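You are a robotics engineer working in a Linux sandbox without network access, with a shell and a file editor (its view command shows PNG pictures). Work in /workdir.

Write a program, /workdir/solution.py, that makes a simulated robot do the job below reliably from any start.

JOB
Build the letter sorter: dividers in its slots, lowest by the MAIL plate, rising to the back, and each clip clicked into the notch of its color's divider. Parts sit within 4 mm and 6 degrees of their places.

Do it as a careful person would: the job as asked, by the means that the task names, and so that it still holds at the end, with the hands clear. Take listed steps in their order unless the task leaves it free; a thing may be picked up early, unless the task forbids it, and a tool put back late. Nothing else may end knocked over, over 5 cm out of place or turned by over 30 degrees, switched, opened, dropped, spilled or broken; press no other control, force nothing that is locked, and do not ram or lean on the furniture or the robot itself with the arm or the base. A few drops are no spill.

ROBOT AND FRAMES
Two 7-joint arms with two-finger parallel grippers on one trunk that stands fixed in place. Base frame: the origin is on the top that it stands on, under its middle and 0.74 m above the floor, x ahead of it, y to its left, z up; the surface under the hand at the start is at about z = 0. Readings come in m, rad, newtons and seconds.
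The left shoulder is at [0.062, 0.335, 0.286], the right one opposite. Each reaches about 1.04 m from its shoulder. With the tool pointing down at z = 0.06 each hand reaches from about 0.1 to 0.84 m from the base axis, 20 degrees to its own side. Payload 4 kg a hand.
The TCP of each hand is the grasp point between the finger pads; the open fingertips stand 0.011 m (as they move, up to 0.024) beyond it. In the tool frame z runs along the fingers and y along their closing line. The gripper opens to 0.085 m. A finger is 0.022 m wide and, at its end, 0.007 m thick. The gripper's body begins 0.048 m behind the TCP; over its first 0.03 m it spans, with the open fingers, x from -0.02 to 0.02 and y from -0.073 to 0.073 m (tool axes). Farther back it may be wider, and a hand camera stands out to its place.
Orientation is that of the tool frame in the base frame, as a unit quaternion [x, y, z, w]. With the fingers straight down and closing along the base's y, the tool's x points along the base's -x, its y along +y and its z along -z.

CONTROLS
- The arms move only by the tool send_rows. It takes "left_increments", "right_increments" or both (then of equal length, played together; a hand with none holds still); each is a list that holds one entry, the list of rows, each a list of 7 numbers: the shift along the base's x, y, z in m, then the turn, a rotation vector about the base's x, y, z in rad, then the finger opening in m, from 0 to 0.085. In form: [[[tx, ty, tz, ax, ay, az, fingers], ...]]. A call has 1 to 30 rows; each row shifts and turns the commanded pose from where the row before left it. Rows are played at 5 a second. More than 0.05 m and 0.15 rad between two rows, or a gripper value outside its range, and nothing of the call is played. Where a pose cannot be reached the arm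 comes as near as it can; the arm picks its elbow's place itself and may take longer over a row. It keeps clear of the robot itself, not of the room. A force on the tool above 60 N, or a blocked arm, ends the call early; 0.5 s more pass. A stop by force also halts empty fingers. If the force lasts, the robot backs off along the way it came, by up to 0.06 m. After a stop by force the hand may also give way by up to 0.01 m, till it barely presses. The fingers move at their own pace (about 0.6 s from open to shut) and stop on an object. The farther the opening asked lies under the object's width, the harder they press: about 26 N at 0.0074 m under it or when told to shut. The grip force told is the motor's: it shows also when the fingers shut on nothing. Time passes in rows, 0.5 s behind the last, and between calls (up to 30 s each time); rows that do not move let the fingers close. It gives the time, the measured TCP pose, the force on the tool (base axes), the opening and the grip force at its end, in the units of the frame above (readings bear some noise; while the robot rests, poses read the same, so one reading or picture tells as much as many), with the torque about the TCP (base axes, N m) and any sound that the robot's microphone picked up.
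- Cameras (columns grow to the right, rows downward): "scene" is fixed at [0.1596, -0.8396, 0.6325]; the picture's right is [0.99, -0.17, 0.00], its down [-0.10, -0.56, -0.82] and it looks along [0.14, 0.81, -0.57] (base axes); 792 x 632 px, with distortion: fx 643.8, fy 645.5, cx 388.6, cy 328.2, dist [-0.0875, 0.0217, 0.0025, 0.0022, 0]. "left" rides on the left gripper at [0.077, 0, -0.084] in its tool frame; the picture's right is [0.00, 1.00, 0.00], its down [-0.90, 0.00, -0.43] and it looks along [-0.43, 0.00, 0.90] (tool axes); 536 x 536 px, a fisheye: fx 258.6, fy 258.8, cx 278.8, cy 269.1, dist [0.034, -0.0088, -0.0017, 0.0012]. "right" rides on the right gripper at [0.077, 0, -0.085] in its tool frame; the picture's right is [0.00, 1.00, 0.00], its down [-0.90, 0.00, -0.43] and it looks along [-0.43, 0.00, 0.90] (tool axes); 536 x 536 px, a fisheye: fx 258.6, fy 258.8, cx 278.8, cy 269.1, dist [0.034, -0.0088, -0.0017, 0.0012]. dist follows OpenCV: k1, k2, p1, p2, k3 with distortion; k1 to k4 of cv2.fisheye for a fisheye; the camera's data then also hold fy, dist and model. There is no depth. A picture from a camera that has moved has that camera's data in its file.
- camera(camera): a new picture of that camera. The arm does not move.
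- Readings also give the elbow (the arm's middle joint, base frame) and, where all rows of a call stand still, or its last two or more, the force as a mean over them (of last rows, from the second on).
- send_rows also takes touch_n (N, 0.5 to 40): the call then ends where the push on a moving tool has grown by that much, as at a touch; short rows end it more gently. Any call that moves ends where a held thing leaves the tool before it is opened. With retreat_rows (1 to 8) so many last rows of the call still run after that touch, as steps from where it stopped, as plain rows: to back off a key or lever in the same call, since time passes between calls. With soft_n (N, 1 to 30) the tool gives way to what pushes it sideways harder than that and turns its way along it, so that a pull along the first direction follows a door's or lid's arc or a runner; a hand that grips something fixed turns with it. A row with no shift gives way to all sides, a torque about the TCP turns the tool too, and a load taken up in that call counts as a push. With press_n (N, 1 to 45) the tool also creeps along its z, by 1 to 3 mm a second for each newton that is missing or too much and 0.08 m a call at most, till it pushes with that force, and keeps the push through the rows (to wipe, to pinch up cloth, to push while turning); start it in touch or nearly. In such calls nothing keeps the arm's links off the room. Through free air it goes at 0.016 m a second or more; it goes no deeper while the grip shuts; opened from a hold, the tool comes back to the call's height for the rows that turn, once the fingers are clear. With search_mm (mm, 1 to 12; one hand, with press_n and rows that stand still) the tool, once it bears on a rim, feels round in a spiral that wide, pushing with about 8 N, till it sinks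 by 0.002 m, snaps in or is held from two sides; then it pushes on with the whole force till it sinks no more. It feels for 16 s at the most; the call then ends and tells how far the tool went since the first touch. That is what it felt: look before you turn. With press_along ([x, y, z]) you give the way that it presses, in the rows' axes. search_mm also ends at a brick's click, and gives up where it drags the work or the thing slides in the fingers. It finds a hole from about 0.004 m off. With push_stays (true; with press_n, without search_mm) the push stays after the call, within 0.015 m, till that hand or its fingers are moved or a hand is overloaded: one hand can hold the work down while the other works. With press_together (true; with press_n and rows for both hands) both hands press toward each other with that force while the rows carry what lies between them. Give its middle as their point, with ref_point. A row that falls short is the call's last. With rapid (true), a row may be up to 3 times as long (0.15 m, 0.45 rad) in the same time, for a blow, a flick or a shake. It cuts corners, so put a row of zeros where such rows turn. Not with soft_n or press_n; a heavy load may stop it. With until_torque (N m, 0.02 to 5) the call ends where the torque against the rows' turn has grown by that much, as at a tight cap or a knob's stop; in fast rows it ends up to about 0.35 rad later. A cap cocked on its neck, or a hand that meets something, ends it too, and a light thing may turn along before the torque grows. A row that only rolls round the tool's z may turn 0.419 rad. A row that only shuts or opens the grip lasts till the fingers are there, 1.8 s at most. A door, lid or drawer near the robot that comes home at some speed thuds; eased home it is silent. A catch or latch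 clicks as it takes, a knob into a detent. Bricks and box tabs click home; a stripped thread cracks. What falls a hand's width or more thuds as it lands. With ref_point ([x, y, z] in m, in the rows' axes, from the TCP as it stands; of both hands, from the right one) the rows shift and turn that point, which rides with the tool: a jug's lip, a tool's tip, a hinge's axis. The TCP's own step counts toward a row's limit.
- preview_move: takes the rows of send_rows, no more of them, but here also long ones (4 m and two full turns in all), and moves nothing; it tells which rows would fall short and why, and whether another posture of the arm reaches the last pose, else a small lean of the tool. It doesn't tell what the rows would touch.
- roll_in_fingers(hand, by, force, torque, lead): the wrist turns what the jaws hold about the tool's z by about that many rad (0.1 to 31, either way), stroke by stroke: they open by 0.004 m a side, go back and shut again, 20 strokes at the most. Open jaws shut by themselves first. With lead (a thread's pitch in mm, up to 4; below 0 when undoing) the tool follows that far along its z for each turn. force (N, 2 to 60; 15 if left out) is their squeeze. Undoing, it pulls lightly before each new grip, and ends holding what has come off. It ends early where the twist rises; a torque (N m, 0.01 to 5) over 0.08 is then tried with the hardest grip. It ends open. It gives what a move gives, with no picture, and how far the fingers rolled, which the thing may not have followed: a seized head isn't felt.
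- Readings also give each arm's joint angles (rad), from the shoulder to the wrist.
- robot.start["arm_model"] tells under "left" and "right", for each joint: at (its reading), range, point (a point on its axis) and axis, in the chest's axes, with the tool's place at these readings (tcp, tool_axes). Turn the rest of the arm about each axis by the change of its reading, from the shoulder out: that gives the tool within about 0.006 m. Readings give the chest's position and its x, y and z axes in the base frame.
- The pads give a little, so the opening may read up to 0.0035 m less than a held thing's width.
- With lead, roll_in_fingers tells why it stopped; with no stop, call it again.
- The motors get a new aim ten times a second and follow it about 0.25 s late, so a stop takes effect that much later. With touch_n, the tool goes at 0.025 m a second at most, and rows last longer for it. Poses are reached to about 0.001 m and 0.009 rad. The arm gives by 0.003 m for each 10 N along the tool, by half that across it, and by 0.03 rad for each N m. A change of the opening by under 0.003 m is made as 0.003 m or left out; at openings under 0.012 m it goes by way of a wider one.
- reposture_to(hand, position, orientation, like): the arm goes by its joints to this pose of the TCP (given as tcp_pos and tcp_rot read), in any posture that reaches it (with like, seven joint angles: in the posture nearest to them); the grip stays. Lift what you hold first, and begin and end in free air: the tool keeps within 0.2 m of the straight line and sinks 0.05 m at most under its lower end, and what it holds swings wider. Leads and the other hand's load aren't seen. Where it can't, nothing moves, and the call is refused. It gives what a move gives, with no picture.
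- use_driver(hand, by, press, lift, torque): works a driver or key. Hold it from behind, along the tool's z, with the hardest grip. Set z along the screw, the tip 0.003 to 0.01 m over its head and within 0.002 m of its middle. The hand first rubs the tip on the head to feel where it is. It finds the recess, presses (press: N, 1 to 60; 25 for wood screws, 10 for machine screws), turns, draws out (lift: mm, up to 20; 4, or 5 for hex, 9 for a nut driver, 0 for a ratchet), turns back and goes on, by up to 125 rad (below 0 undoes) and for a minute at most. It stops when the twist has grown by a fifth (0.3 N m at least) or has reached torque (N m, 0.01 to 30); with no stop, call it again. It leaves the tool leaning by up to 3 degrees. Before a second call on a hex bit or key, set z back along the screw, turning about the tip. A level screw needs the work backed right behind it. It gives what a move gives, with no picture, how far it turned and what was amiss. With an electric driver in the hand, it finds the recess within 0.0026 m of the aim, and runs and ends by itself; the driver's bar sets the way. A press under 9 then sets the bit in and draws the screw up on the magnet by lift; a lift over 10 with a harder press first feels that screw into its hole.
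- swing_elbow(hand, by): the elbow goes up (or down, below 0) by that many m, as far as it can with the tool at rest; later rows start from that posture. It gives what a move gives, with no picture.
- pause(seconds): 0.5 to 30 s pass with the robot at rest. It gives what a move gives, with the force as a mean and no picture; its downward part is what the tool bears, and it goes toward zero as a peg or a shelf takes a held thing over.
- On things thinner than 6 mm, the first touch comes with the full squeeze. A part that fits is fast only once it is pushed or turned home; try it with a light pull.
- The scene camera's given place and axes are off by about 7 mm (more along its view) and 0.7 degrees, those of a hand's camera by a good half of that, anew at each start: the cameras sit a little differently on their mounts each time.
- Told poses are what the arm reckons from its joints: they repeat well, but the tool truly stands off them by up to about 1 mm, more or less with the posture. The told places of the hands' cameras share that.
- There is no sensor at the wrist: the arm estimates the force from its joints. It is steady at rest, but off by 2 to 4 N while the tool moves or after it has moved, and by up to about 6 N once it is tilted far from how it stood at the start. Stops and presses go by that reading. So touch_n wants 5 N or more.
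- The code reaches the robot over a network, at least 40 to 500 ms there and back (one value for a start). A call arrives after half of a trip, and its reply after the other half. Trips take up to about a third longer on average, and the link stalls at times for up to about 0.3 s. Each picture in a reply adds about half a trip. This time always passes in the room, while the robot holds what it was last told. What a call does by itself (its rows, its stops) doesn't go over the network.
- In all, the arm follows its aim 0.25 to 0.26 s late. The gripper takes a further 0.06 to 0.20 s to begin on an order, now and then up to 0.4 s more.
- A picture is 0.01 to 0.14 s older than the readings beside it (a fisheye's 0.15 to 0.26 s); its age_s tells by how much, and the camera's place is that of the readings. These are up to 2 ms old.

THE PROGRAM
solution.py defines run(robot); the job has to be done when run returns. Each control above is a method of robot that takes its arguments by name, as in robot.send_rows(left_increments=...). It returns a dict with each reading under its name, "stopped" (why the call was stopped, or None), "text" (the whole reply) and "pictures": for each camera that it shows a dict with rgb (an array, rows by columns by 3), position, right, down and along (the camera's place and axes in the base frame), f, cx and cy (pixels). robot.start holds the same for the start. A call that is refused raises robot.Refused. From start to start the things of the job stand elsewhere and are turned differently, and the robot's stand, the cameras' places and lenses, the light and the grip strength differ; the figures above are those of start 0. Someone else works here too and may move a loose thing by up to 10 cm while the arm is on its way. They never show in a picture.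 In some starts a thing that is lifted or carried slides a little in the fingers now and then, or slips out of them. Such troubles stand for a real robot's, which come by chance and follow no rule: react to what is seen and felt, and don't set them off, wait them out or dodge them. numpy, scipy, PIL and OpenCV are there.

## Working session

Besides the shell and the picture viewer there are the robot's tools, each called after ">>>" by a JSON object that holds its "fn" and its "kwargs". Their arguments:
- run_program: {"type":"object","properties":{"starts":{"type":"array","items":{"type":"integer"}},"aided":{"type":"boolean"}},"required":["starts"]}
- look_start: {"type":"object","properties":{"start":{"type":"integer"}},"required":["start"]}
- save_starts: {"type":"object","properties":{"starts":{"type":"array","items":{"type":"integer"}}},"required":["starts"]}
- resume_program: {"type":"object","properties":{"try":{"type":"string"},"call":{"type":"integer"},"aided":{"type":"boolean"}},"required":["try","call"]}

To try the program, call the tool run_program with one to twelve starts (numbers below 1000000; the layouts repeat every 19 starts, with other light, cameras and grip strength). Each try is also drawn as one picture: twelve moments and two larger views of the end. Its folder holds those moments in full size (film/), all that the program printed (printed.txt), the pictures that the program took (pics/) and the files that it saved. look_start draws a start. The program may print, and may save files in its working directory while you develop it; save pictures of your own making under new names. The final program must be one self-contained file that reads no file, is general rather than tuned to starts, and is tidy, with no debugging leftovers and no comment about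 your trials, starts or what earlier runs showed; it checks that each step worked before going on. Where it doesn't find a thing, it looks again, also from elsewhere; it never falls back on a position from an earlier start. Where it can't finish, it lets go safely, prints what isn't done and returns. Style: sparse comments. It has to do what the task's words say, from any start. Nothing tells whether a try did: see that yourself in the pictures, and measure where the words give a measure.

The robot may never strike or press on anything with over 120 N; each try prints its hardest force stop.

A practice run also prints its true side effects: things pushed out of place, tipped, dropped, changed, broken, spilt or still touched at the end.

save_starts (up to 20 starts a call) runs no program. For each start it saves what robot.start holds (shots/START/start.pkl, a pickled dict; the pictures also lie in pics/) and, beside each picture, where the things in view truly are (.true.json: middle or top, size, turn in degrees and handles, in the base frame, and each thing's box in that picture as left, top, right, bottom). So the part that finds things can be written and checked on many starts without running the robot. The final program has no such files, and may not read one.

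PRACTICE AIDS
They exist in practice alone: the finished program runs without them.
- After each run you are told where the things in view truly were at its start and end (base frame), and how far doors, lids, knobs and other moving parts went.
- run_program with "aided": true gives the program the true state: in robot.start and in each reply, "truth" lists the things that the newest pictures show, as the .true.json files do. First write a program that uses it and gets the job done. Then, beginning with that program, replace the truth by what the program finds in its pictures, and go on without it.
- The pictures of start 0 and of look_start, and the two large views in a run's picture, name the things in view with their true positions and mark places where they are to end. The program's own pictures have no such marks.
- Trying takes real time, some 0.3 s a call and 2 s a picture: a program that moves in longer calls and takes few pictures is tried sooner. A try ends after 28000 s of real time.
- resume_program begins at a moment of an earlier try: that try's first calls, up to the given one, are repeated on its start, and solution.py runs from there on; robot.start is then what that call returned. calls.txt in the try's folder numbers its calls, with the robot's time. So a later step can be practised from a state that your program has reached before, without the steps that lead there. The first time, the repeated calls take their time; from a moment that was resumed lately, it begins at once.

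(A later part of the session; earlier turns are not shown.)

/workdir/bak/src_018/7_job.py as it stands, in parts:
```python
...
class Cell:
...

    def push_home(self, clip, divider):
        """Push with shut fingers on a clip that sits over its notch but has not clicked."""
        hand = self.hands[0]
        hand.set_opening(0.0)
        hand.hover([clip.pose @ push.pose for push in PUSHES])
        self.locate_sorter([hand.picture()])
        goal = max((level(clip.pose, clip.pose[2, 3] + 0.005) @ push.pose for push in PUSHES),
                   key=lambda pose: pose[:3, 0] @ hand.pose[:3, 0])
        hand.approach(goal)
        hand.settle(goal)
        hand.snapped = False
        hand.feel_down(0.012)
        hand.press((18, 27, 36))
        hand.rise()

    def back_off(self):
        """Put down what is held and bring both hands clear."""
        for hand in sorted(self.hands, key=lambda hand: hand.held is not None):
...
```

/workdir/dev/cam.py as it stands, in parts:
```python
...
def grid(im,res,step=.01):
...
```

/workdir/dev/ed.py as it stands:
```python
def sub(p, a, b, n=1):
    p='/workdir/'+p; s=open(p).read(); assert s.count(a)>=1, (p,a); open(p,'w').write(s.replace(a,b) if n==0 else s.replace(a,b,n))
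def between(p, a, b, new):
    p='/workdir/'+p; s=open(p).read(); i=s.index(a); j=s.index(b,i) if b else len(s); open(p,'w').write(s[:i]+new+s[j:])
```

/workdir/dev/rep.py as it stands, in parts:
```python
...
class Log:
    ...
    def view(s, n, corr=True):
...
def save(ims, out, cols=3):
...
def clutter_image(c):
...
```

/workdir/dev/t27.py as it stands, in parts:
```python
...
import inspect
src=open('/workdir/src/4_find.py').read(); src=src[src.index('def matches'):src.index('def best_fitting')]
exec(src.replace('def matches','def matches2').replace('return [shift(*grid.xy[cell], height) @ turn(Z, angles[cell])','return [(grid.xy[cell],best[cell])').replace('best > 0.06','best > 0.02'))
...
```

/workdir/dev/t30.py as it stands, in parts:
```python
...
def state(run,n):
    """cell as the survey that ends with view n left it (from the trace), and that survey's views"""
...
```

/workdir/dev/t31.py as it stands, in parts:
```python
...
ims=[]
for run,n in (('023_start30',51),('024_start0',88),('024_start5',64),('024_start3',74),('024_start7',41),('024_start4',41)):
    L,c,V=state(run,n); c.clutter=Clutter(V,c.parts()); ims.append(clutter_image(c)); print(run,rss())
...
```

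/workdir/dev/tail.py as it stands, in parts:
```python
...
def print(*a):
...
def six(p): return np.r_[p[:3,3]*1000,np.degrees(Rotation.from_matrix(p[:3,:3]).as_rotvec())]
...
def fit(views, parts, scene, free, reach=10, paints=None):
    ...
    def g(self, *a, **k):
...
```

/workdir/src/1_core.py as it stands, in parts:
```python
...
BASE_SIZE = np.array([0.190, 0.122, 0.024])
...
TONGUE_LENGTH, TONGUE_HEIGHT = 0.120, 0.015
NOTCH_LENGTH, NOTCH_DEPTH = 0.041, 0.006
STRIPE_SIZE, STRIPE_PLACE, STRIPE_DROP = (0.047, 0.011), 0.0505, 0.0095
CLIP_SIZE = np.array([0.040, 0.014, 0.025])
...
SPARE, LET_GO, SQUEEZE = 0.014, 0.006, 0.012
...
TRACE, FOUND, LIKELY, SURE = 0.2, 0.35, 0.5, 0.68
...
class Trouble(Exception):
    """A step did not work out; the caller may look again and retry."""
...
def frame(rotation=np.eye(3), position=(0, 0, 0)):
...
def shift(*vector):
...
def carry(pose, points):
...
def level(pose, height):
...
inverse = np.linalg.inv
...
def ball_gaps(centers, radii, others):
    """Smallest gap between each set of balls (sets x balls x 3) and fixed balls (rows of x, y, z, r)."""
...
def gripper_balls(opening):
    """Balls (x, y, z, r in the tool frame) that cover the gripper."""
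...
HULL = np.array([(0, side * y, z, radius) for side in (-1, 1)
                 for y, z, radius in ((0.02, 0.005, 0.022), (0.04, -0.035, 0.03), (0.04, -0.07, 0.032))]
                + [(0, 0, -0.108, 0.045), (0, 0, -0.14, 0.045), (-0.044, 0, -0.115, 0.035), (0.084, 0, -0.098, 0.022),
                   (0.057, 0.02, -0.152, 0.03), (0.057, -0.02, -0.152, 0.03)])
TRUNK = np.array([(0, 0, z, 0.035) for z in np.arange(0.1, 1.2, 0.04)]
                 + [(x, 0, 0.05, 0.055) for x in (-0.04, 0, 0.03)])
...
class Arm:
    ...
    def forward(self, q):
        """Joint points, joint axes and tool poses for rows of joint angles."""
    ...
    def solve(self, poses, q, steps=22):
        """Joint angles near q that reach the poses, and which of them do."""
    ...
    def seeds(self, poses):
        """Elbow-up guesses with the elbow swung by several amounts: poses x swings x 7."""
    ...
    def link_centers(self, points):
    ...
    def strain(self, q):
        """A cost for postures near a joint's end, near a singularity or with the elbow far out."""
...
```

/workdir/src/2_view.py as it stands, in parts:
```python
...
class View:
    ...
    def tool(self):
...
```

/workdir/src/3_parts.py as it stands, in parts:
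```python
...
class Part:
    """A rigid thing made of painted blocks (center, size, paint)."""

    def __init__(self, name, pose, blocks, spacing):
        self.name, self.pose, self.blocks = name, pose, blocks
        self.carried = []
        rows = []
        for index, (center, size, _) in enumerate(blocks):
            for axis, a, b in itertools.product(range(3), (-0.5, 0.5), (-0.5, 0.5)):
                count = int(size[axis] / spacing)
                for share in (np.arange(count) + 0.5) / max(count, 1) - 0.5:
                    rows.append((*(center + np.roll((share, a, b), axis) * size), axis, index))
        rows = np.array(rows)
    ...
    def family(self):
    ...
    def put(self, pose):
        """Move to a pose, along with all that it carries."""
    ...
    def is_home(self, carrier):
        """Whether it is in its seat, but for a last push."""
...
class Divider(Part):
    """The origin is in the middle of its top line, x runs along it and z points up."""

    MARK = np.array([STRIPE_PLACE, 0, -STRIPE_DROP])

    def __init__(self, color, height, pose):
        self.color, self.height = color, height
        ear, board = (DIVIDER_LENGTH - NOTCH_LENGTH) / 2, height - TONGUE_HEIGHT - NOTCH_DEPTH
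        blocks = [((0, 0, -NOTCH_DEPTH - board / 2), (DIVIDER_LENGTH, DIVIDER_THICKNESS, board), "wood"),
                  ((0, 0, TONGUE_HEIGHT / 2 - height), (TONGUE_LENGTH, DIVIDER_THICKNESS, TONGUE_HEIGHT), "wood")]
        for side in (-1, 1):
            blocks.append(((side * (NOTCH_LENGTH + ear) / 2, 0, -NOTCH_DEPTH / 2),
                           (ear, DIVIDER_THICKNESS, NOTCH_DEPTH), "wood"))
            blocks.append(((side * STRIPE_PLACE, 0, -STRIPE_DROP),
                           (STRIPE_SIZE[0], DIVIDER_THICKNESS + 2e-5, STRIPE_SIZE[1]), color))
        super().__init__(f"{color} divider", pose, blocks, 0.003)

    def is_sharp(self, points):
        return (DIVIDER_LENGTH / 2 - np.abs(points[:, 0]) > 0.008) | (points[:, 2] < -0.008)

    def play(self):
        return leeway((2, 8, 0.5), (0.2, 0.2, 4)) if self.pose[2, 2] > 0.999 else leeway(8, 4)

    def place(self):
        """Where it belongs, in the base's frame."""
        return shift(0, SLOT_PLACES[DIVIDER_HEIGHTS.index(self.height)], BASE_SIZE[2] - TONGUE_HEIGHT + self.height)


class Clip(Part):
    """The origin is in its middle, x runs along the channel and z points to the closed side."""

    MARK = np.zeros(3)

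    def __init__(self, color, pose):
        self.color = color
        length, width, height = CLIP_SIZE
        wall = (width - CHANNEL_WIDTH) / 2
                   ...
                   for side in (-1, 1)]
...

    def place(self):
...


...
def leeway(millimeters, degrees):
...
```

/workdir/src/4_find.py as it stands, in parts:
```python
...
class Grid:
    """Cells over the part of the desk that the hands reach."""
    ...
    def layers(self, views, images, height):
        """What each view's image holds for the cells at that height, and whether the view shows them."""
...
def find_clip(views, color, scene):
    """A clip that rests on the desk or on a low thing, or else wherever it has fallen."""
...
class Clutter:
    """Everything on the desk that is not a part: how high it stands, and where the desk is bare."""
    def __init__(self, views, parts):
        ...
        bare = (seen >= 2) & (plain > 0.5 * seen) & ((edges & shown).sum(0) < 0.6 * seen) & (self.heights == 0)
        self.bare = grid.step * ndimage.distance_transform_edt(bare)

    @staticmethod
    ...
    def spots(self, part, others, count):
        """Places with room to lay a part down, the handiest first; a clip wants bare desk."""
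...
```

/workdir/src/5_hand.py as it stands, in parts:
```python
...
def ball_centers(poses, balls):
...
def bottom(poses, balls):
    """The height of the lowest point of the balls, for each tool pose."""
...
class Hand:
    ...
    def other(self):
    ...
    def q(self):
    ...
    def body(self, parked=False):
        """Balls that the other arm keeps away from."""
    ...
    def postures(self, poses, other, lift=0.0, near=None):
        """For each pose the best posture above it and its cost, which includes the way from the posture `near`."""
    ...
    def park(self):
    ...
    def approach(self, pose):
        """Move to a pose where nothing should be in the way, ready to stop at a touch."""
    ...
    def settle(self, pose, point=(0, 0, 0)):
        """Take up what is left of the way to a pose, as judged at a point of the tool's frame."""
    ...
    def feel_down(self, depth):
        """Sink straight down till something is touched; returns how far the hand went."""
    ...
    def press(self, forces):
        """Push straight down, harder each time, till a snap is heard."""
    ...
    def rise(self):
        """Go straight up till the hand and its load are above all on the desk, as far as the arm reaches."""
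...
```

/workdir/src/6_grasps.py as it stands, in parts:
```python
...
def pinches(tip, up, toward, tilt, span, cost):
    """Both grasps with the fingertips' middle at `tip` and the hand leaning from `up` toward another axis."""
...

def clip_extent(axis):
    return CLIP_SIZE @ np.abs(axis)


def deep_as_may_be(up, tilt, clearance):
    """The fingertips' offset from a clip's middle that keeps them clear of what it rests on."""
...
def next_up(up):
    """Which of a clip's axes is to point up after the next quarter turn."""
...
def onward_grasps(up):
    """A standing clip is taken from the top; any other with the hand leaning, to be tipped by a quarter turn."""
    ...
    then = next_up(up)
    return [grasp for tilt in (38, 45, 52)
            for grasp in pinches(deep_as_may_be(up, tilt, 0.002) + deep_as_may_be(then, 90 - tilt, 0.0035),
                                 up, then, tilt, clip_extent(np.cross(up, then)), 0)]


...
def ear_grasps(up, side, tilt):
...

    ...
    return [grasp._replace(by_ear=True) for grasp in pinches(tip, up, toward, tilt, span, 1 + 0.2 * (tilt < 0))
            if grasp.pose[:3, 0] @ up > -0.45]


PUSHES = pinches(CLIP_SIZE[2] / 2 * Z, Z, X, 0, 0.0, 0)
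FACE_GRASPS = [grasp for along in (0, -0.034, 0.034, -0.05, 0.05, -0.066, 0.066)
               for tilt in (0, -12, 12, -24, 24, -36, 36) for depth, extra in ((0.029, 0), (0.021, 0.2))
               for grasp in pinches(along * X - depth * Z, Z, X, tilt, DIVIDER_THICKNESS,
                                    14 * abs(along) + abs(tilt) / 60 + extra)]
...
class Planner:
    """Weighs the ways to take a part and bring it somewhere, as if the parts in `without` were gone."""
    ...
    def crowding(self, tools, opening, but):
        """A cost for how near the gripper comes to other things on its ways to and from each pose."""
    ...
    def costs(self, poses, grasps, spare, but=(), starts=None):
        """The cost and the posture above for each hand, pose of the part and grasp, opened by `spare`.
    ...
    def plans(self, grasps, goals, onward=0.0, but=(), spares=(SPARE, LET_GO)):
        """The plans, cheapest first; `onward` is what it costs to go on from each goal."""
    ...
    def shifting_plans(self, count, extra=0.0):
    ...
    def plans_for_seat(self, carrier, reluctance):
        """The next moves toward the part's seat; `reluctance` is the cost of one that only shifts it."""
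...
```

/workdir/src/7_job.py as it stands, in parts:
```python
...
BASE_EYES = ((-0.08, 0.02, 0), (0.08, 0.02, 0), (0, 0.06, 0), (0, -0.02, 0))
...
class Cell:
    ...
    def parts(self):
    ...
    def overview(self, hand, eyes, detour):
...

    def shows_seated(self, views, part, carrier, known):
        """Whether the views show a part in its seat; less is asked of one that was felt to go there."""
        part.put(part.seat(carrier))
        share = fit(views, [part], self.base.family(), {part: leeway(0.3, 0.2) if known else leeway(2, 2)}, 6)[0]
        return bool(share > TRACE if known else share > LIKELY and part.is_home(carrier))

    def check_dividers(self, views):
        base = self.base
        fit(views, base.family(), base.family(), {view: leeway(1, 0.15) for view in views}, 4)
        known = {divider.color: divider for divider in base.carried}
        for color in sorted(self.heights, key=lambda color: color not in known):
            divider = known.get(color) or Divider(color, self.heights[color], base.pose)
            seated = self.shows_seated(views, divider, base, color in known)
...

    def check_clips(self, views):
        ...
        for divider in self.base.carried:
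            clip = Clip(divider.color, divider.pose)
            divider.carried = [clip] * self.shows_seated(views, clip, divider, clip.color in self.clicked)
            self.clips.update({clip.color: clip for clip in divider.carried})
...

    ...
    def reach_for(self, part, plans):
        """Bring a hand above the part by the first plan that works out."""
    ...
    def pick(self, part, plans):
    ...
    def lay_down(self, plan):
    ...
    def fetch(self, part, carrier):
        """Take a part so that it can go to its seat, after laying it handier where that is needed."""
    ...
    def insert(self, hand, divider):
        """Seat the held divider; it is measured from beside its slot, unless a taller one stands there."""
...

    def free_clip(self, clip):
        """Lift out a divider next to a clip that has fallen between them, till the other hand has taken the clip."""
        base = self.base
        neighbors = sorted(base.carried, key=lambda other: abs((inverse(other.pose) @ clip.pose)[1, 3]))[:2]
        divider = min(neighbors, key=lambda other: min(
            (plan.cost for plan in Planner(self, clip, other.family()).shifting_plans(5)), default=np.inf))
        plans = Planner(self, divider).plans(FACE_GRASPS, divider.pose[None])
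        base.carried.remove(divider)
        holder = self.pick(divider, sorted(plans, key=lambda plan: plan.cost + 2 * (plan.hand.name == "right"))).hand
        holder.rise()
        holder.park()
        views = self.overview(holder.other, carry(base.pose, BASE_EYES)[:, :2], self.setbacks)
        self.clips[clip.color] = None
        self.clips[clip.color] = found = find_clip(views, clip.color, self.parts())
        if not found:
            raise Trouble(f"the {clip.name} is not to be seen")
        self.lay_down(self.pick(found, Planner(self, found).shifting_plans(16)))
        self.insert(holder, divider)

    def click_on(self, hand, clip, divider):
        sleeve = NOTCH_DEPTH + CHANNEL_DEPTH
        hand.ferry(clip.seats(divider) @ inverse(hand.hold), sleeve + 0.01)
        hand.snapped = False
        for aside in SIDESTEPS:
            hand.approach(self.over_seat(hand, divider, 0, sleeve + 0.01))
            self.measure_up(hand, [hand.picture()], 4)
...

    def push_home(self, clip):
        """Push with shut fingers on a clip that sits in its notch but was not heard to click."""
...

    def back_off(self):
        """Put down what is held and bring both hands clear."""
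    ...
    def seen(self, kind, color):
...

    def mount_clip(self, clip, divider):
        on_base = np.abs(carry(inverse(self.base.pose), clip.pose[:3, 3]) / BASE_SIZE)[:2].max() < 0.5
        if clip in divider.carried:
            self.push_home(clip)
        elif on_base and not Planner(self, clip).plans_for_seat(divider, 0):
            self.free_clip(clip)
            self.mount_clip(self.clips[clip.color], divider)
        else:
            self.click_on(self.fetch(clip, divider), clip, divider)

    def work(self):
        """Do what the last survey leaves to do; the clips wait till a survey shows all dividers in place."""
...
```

View /workdir/tmp/a.png

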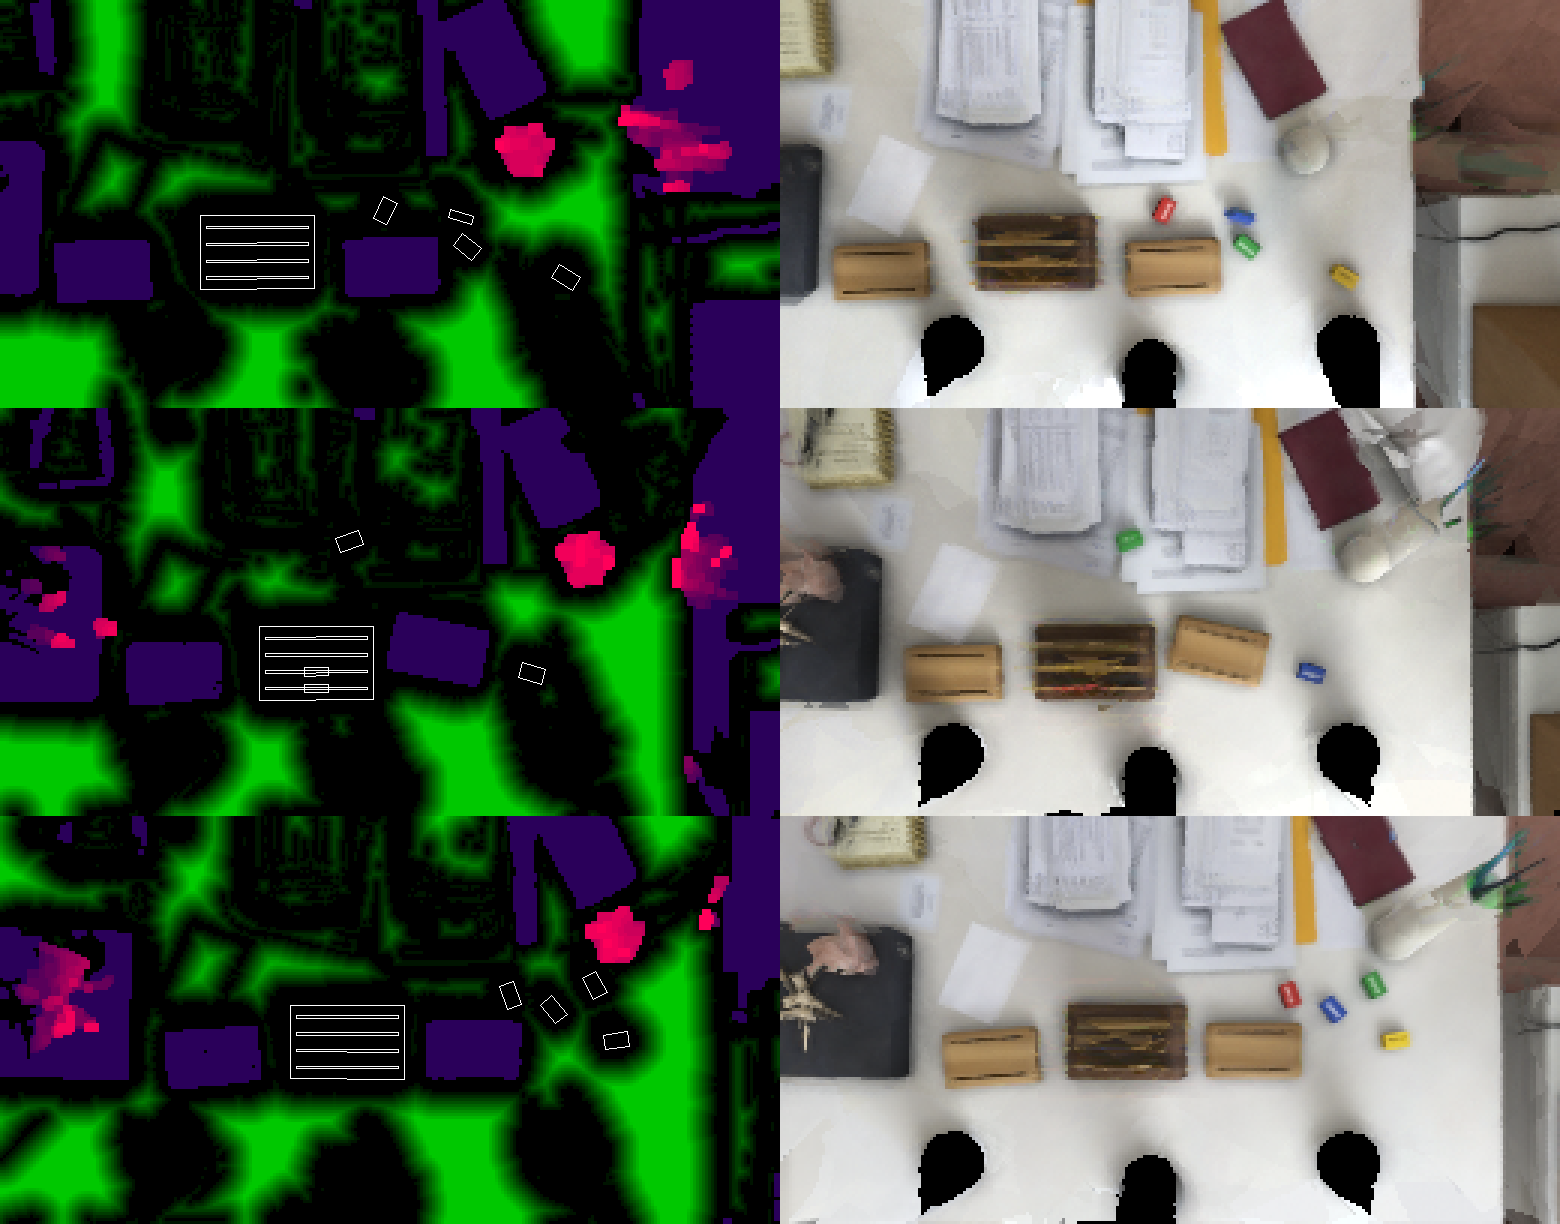

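```bash
cd /workdir/dev && cat > t32.py <<'E'
exec(open('t30.py').read().split("if __name__")[0])
import warnings; warnings.simplefilter('ignore')
ims=[]
for run in ['023_start30','023_start31']+['024_start%d'%k for k in (0,3,4,5,6,7,8,9,11)]+['022_start25']:
    tr=open(f'/workdir/runs/{run}/trace.txt').read(); n=int(re.findall(r'surveyed cpu \d+ views\.\.(\d+)',tr)[1])
    L,c,V=state(run,n); g=Grid(0.005)
    vals,shown=g.layers(V,[cv2.GaussianBlur(v.rgb,(0,0),1.2) for v in V],0.01)
    t=np.log(vals[...,2]+0.05)-np.log(vals[...,0]+0.05); plain=shown&(vals.min(-1)>0.4)&(vals.min(-1)>0.68*vals.max(-1)); t[~plain]=np.nan
    # per-view offset
    m=np.nanmedian(t,0)
    for _ in range(3):
        t-=np.nanmedian(t-m,axis=(1,2),keepdims=True); m=np.nanmedian(t,0)
    m-=np.nanmedian(m[g.xy[...,0]<0.3])
    im=cv2.applyColorMap(np.clip(128+np.nan_to_num(m)*1270,0,255).astype(np.uint8),cv2.COLORMAP_JET)[...,::-1].copy(); im[np.isnan(m)]=0
    ims.append(np.ascontiguousarray(cv2.resize(im,None,fx=2,fy=2,interpolation=cv2.INTER_NEAREST)[::-1,::-1]))
save(ims,'a.png',3)
E
python t32.py
```

```text
(no output)
```

View /workdir/tmp/a.png

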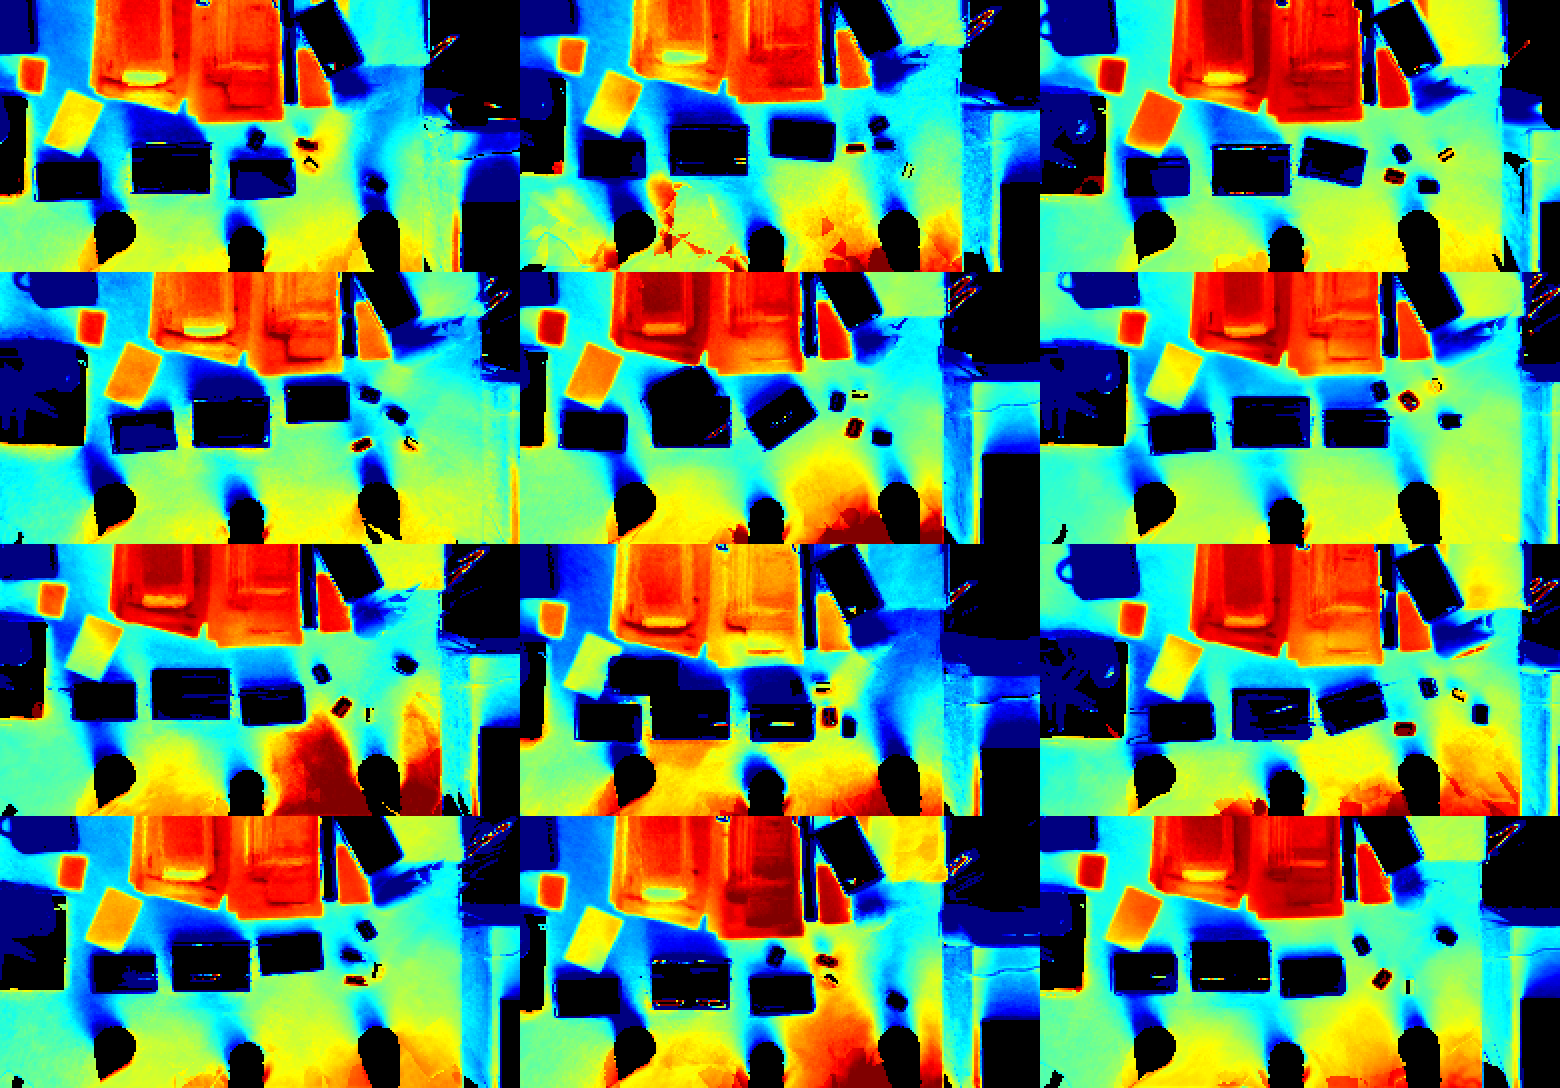

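```bash
cd /workdir/dev && python - <<'E'
exec(open('ed.py').read())
sub('src/4_find.py','''        self.bare = grid.step * ndimage.distance_transform_edt(bare)
''','''        self.bare = grid.step * ndimage.distance_transform_edt(self.without_paper(bare, values, shown))

    @staticmethod
    def without_paper(bare, values, shown):
        """The plain patches but those that are bluer than the desk, which may be the top of a pile."""
        tints = np.ma.array(np.log((values[..., 2] + 0.05) / (values[..., 0] + 0.05)), mask=~(shown & bare))
        for _ in range(3):
            tints -= (tints - tints.mean(0)).mean((1, 2)).filled(0)[:, None, None]
        tint = (tints.mean(0) - np.ma.median(tints)).filled(0)
        labels, count = ndimage.label(ndimage.binary_opening(bare, np.ones((5, 5))))
        return np.r_[False, ndimage.mean(tint, labels, 1 + np.arange(count)) < 0.03][labels]
''')
between('src/7_job.py','    def shows_seated(','    def check_dividers','''    def shows_seated(self, views, part, carrier, known):
        """Whether the views show a part in its seat; less is asked of one that was felt to go there."""
        seat, results = part.seat(carrier), []
        for along in [0] if known else np.arange(-0.024, 0.025, 0.008):
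            part.put(seat @ shift(along, 0, 0))
            share = fit(views, [part], self.base.family(), {part: leeway(0.3, 0.2) if known else leeway(2, 2)}, 6)[0]
            results.append((share, part.pose))
        share, pose = max(results, key=lambda result: result[0])
        part.put(pose)
        return bool(share > TRACE if known else share > LIKELY and part.is_home(carrier))

''')
sub('src/7_job.py','''            clip = Clip(divider.color, divider.pose)
''','''            clip = divider.carried[0] if divider.carried else Clip(divider.color, divider.pose)
''')
between('src/7_job.py','    def push_home(','    def back_off','''    def push_home(self, clip, divider):
        """Push with shut fingers on a clip that sits in its notch but was not heard to click."""
        plan = self.reach_for(clip, Planner(self, clip).plans(PUSHES, clip.pose[None], spares=[0.0]))
        hand, goal = plan.hand, level(clip.pose, clip.seat(divider)[2, 3] + 0.01) @ plan.grasp.pose
        hand.approach(goal)
        hand.settle(goal)
        hand.snapped = False
        proud = 0.01 - hand.feel_down(0.018)
        if proud > -0.005:
            hand.press((18, 27, 36))
        hand.rise()
        if hand.snapped or -0.005 < proud < 0.0008:
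            self.clicked.add(clip.color)
        else:
            divider.carried = []

''')
between('src/7_job.py','    def mount_clip(','    def work','''    def mount_clip(self, clip, divider):
        if clip in divider.carried:
            self.push_home(clip, divider)
        if clip.color in self.clicked:
            return
        on_base = np.abs(carry(inverse(self.base.pose), clip.pose[:3, 3]) / BASE_SIZE)[:2].max() < 0.5
        if on_base and not Planner(self, clip).plans_for_seat(divider, 0):
            clip = self.free_clip(clip)
        self.click_on(self.fetch(clip, divider), clip, divider)

''')
between('src/7_job.py','    def free_clip(','    def click_on','''    def free_clip(self, clip):
        """Lift out a divider next to a clip that has fallen between them, till the other hand has taken the clip."""
        base, options = self.base, []
        for divider in sorted(base.carried, key=lambda other: abs((inverse(other.pose) @ clip.pose)[1, 3]))[:2]:
            rescues = Planner(self, clip, divider.family()).shifting_plans(5)
            for lift in Planner(self, divider, divider.carried).plans(FACE_GRASPS, divider.pose[None]):
                rescue = min((plan.cost for plan in rescues if plan.hand is not lift.hand), default=20)
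                options.append((lift.cost + rescue + (lift.hand.name == "right"), divider, lift))
        if not options:
            raise Trouble(f"no hand can reach the {clip.name}")
        options.sort(key=lambda option: option[0])
        divider = options[0][1]
        holder = self.pick(divider, [lift for _, other, lift in options if other is divider]).hand
        base.carried.remove(divider)
        holder.rise()
        holder.park()
        views = self.overview(holder.other, carry(base.pose, BASE_EYES)[:, :2], self.setbacks)
        self.clips[clip.color] = None
        self.clips[clip.color] = find_clip(views, clip.color, self.parts())
        clip = self.seen("clip", clip.color)
        self.lay_down(self.pick(clip, Planner(self, clip).shifting_plans(16)))
        self.insert(holder, divider)
        return clip

''')
E
cat > t33.py <<'E'
exec(open('t30.py').read().split("if __name__")[0])
ims=[]
for run in ['023_start30','023_start31']+['024_start%d'%k for k in (0,3,4,5,6,7,8,9,11)]+['022_start25']:
    tr=open(f'/workdir/runs/{run}/trace.txt').read(); n=int(re.findall(r'surveyed cpu \d+ views\.\.(\d+)',tr)[1])
    L,c,V=state(run,n); c.clutter=Clutter(V,c.parts()); im=clutter_image(c)
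    k=c.clips['red']
    for s in c.clutter.spots(k,[p for p in c.parts() if p is not k],5):
        u=(s-Grid.LOW)/0.005*3; cv2.circle(im,(im.shape[1]-int(u[1]),im.shape[0]-int(u[0])),6,(255,255,0),-1)
    ims.append(cv2.resize(im,None,fx=0.66,fy=0.66))
save(ims,'a.png',3)
L,c,V=state('024_start11',140); c.clicked.discard('blue'); c.dividers['blue'].carried=[]; c.clips.pop('blue')
over=sorted(V,key=lambda view: np.linalg.norm((view.eye - c.base.pose[:3, 3])[:2]))[:2]
c.check_dividers(over); c.check_clips(over); print(c.clips.keys(), c.clicked)
k=find_clip(V,'blue',c.parts()); print(k and (six(k.pose),k.pose[2,:3])); c.clips['blue']=k; c.clutter=Clutter(V,c.parts())
print([(round(p.cost,2),p.hand.name,p.opening,p.goal[:3,3]) for p in Planner(c,k).plans_for_seat(c.dividers['blue'],2.2)[:3]])
c.clicked=set(); 
for d in c.base.carried: d.carried=[]
c.check_clips(over); print(c.clips.keys())
c.base.carried=[]; c.check_dividers(over); print(c.dividers.keys())
E
python t33.py
```

```text
dict_keys(['red', 'yellow', 'green']) {'yellow', 'red', 'green'}
(array([259.01, 176.64, 122.14, -11.71,   7.54,  88.28]), array([-0.21, -0.05,  0.98]))
[(np.float64(0.53), 'right', np.float64(0.028), array([0.26, 0.19, 0.12])), (np.float64(0.88), 'right', np.float64(0.028), array([0.26, 0.19, 0.12])), (np.float64(0.92), 'right', np.float64(0.028), array([0.26, 0.19, 0.12]))]
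dict_keys(['red', 'yellow', 'green'])
dict_keys(['red', 'yellow'])
```

View /workdir/tmp/a.png

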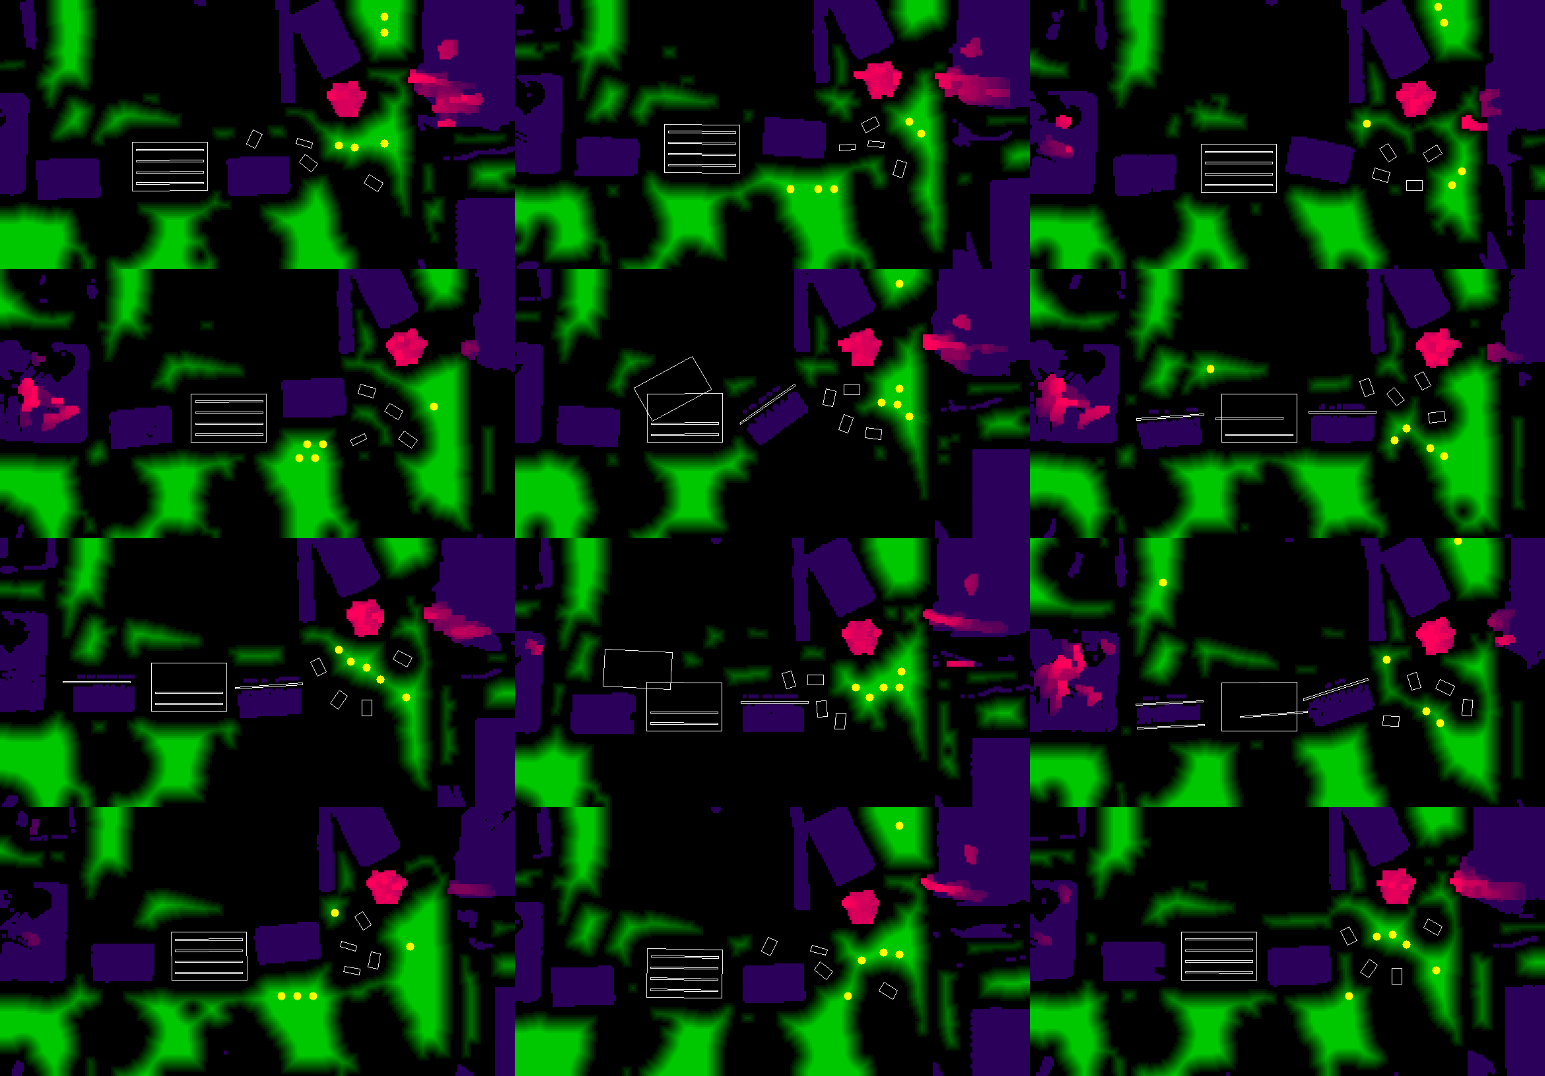

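```bash
cd /workdir/dev && cat > t34.py <<'E'
exec(open('t30.py').read().split("if __name__")[0])
for run,n in (('024_start11',140),('023_start30',51),('024_start3',108)):
    L,c,V=state(run,n)
    over=sorted(V,key=lambda view: np.linalg.norm((view.eye - c.base.pose[:3, 3])[:2]))[:2]
    c.check_dividers(over)
    for d in list(c.base.carried):
        seat=d.seat(c.base); r=[]
        for along in np.arange(-0.024, 0.025, 0.008):
            d.put(seat@shift(along,0,0)); s=fit(over,[d],c.base.family(),{d:leeway(2,2)},6)[0]; r.append((round(float(s),2),np.round(six(inverse(seat)@d.pose)[:3],1).tolist()))
        d.put(seat); print(d.name,r[1:6])
print('--- start 3')
L,c,V=state('024_start3',74); c.clutter=Clutter(V,c.parts()); k=c.clips['red']; P=Planner(c,k); up=k.up
G=onward_grasps(up); print(P.costs([k.pose],G,SPARE)[0][:,0])
for u in (Y,-Y,X,-X,-Z):
    G=onward_grasps(u); then=next_up(u); out=[]
    for g in G:
        r=[]
        for w in (u,then):
            rest = frame(np.array([np.roll(w, 1), np.cross(w, np.roll(w, 1)), w]), CLIP_SIZE @ np.abs(w) / 2 * Z); t=rest@g.pose
            r.append(round(1000*float(bottom(t,gripper_balls(g.span+LET_GO)[gripper_balls(0.05)[:,2]<-0.06]))))
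        out.append(r)
    print(u,out)
E
python t34.py
```

```text
red divider [(0.47, [-15.9, -0.2, 0.1]), (0.61, [-7.7, -0.2, 0.2]), (0.65, [-0.1, -0.1, 0.0]), (0.57, [7.9, -0.1, 0.1]), (0.5, [15.9, -0.1, 0.1])]
yellow divider [(0.65, [-15.8, -0.5, 0.1]), (0.8, [-7.7, -0.6, 0.1]), (0.92, [-0.3, -0.5, 0.2]), (0.79, [7.8, -0.5, 0.3]), (0.64, [15.9, -0.4, 0.2])]
green divider [(0.67, [-15.9, -0.4, 0.1]), (0.73, [-8.0, -0.4, 0.0]), (0.81, [-0.1, -0.5, -0.0]), (0.74, [7.9, -0.4, -0.0]), (0.58, [15.9, -0.5, -0.0])]
blue divider [(0.47, [-15.8, 0.3, 0.0]), (0.55, [-7.4, 0.3, 0.1]), (0.67, [0.2, 0.2, -0.1]), (0.54, [7.3, 0.2, -0.3]), (0.37, [15.9, 0.1, -0.2])]
red divider [(0.56, [-15.8, 0.5, 0.1]), (0.62, [-7.7, 0.5, 0.2]), (0.68, [0.2, 0.5, -0.1]), (0.58, [7.4, 0.5, 0.0]), (0.54, [15.9, 0.5, 0.1])]
yellow divider [(0.79, [-15.6, -0.8, 0.1]), (0.89, [-7.5, -0.8, -0.1]), (0.94, [-0.1, -0.8, 0.1]), (0.88, [7.8, -0.7, 0.2]), (0.78, [15.8, -0.7, 0.1])]
green divider [(0.84, [-15.9, 0.3, 0.0]), (0.91, [-7.9, 0.3, 0.0]), (0.94, [0.0, 0.3, -0.0]), (0.89, [8.0, 0.3, -0.0]), (0.83, [16.0, 0.3, -0.0])]
blue divider [(0.27, [-15.8, 0.8, -0.0]), (0.59, [-6.8, 0.9, 0.1]), (0.56, [0.1, 0.3, -0.0]), (0.63, [7.5, 0.7, -0.3]), (0.64, [15.5, 0.4, -0.2])]
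red divider [(0.81, [-16.0, 0.1, 0.1]), (0.91, [-7.9, 0.1, 0.1]), (0.93, [0.0, 0.2, 0.2]), (0.9, [8.0, 0.2, 0.2]), (0.78, [16.0, 0.2, 0.2])]
yellow divider [(0.77, [-15.5, 0.2, 0.1]), (0.88, [-7.3, 0.2, 0.1]), (0.93, [0.1, 0.3, -0.0]), (0.87, [7.5, 0.3, -0.1]), (0.74, [15.9, 0.3, -0.1])]
green divider [(0.45, [-15.4, 0.1, -0.1]), (0.63, [-6.2, 0.0, -0.2]), (0.7, [-0.3, 0.1, 0.2]), (0.59, [6.4, 0.1, 0.1]), (0.44, [15.7, 0.0, 0.1])]
blue divider [(0.57, [-15.7, 0.1, -0.4]), (0.83, [-4.6, 0.2, -0.0]), (0.88, [-0.4, 0.2, -0.1]), (0.8, [4.9, 0.2, -0.2]), (0.5, [14.4, 0.3, 0.4])]
--- start 3
[[0.12  inf  inf  inf  inf  inf]
 [0.86  inf  inf  inf  inf  inf]]
[0. 1. 0.] [[62, 0], [32, 36], [49, 17], [16, 50], [34, 34], [-1, 64]]
[-0. -1. -0.] [[62, 0], [32, 36], [49, 17], [16, 50], [34, 34], [-1, 64]]
[1. 0. 0.] [[69, 1], [41, 37], [56, 18], [23, 51], [41, 35], [5, 64]]
[-1. -0. -0.] [[69, 1], [41, 37], [56, 18], [23, 51], [41, 35], [5, 64]]
[-0. -0. -1.] [[62, 0], [32, 36], [49, 17], [16, 50], [34, 34], [-1, 64]]
```

```bash
cd /workdir/dev && python - <<'E'
exec(open('ed.py').read())
sub('src/6_grasps.py','''    return [grasp for tilt in (38, 45, 52)
            for grasp in pinches(deep_as_may_be(up, tilt, 0.002) + deep_as_may_be(then, 90 - tilt, 0.0035),
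                                 up, then, tilt, clip_extent(np.cross(up, then)), 0)]
''','''    grasps = [grasp for tilt in (38, 45, 52)
              for grasp in pinches(deep_as_may_be(up, tilt, 0.002) + deep_as_may_be(then, 90 - tilt, 0.0035),
                                   up, then, tilt, clip_extent(np.cross(up, then)), 0)]
    return [grasp for grasp in grasps if camera_clears(grasp, up, 0.75) and camera_clears(grasp, then, 0.75)]
''')
sub('src/6_grasps.py','''def clip_extent(axis):''','''def camera_clears(grasp, up, limit):
    """Whether the side of the hand that bears the camera dips by less than `limit`, a sine."""
    return grasp.pose[:3, 0] @ up > -limit


def clip_extent(axis):''')
sub('src/6_grasps.py','''            if grasp.pose[:3, 0] @ up > -0.45]''','''            if camera_clears(grasp, up, 0.45)]''')
sub('src/7_job.py','''            part.put(seat @ shift(along, 0, 0))
''','''            part.put(seat @ shift(along, 0, part.PERCH * (abs(along) > 0.001)))
''')
sub('src/3_parts.py','''    MARK = np.array([STRIPE_PLACE, 0, -STRIPE_DROP])
''','''    MARK = np.array([STRIPE_PLACE, 0, -STRIPE_DROP])
    PERCH = TONGUE_HEIGHT
''')
sub('src/3_parts.py','''    MARK = np.zeros(3)
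''','''    MARK = np.zeros(3)
    PERCH = NOTCH_DEPTH
''')
sub('src/3_parts.py','''    """A rigid thing made of painted blocks (center, size, paint)."""
''','''    """A rigid thing made of painted blocks (center, size, paint).

    MARK is a point in its color; PERCH is how much too high it stands where it has missed its seat."""
''')
E
cat > t35.py <<'E'
exec(open('t30.py').read().split("if __name__")[0])
for run,n in (('024_start11',140),('023_start30',51),('024_start3',108),('023_start31',80)):
    L,c,V=state(run,n)
    over=sorted(V,key=lambda view: np.linalg.norm((view.eye - c.base.pose[:3, 3])[:2]))[:2]
    c.check_dividers(over); r=[]
    for d in list(c.base.carried):
        c.base.carried.remove(d); r.append(c.shows_seated(over,d,c.base,False)); d.put(d.seat(c.base)); c.base.carried.append(d)
    c.clicked=set(); c.check_clips(over); print(run,r,list(c.clips))
L,c,V=state('024_start5',79); c.clutter=Clutter(V,c.parts()); k=c.clips['red']; P=Planner(c,k); up=k.up
print([h.arm.points[0] for h in c.hands])
G=[grasp for toward in (np.roll(up, 1), np.roll(up, 2)) for tilt in (0, -15, 15, -30, 30,-45,45)
            for grasp in pinches(deep_as_may_be(up, tilt, 0.003), up, toward, tilt, clip_extent(np.cross(up, toward)), tilt)]
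T=np.array([k.pose@g.pose for g in G])
cr=np.array([P.crowding(t[None],g.span+LET_GO,())[0] for t,g in zip(T,G)])
def parts_of(self,q,tool,other):
        points, _, poses = self.arm.forward(q)
        links, radii = self.arm.link_centers(points), self.arm.radii
        fixed = np.vstack([TRUNK, other]); own = np.vstack([fixed, self.arm.pedestal]); tips = ball_centers(poses, tool)
        shaft = ball_centers(poses, np.array([(0, 0, -back, 0) for back in (0.04, 0.1, 0.16)]))
        upper_arm = np.linalg.norm(tips[:, :, None] - links[:, None, 4:12], axis=-1) - tool[:, 3, None]
        return np.array([ball_gaps(tips, tool[:, 3], own) - 0.01, upper_arm.min((1, 2)) - 0.075, ball_gaps(shaft, np.zeros(3), self.other.arm.pedestal) - 0.075,
                       ball_gaps(links[:, 4:-9], radii[4:-9], fixed) - 0.022, ball_gaps(links[:, -9:], radii[-9:], own) - 0.024,(links[:, 8:-5, 2] - radii[8:-5]).min(1) - 0.14]).T
for h in c.hands:
  for t,g,x in zip(T,G,cr):
    S=h.arm.seeds(t[None])[0]; q,ok=h.arm.solve(np.repeat(t[None],len(S),0),S); ok&=np.isfinite(h.arm.strain(q))
    if ok.any():
        R=parts_of(h,q[ok],HULL,h.other.body(parked=True)); b=R.min(1).argmax()
        if R[b].min()>-0.045: print(h.name,g.span,g.cost,'back',-t[:3,2],'cam',t[:2,0],'crowd %.1f'%x,np.round(R[b]*1000), h.postures(t[None],h.other.body(parked=True),0.15)[1])
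E
python t35.py
```

```text
024_start11 [False, True, True, True] ['red', 'yellow', 'green']
023_start30 [False, True, True, False] []
024_start3 [True, True, True, True] []
023_start31 [False, True, True, True] ['red', 'yellow', 'green', 'blue']
[array([ 0.06, -0.33,  0.16]), array([0.06, 0.33, 0.16])]
right 0.04 -45 back [-0.57  0.42  0.71] cam [-0.57  0.42] crowd 0.5 [-23.  73. 389.  88.  35.  55.] [inf]
right 0.025 45 back [0.42 0.57 0.71] cam [-0.42 -0.57] crowd 0.0 [ 15.  55. 371. 226.  83.  56.] [0.14]
right 0.025 45 back [0.42 0.57 0.71] cam [0.42 0.57] crowd 2.3 [ 15. 101. 371. 185.  83.  56.] [0.04]
left 0.04 -15 back [-0.21  0.15  0.97] cam [-0.78  0.57] crowd 0.0 [-39. 293. -37.  69. -21. 136.] [inf]
left 0.04 -15 back [-0.21  0.15  0.97] cam [ 0.78 -0.57] crowd 0.0 [-39. 329. -37.   2. -21. 136.] [inf]
left 0.04 -30 back [-0.4   0.3   0.87] cam [-0.7   0.51] crowd 0.0 [-31. 315. -31. -25. -11. 106.] [inf]
left 0.04 -30 back [-0.4   0.3   0.87] cam [ 0.7  -0.51] crowd 0.0 [-31. 341. -31.   9.   5. 106.] [inf]
left 0.04 30 back [ 0.4  -0.3   0.87] cam [-0.7   0.51] crowd 0.0 [-43. 229. -39.  94. -11.  99.] [inf]
left 0.04 30 back [ 0.4  -0.3   0.87] cam [ 0.7  -0.51] crowd 0.0 [-43. 265. -39.  72. -11. 106.] [inf]
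left 0.04 -45 back [-0.57  0.42  0.71] cam [-0.57  0.42] crowd 0.5 [-23. 340. -25.  36.  26.  55.] [inf]
left 0.04 -45 back [-0.57  0.42  0.71] cam [ 0.57 -0.42] crowd 0.0 [-23. 341. -25.  73.  34.  55.] [inf]
left 0.025 15 back [0.15 0.21 0.97] cam [0.57 0.78] crowd 0.0 [-20. 318. -24.  66.   6. 138.] [inf]
left 0.025 30 back [0.3  0.4  0.87] cam [-0.51 -0.7 ] crowd 0.0 [-12. 343.  -9. 108.  46. 107.] [inf]
left 0.025 30 back [0.3  0.4  0.87] cam [0.51 0.7 ] crowd 0.0 [ 11. 331.  -9. 108.  46. 107.] [inf]
left 0.025 45 back [0.42 0.57 0.71] cam [-0.42 -0.57] crowd 0.0 [ 15. 340.   4. 196.  83.  56.] [0.04]
left 0.025 45 back [0.42 0.57 0.71] cam [0.42 0.57] crowd 2.3 [ 15. 334.   4. 195.  83.  56.] [0.05]
```

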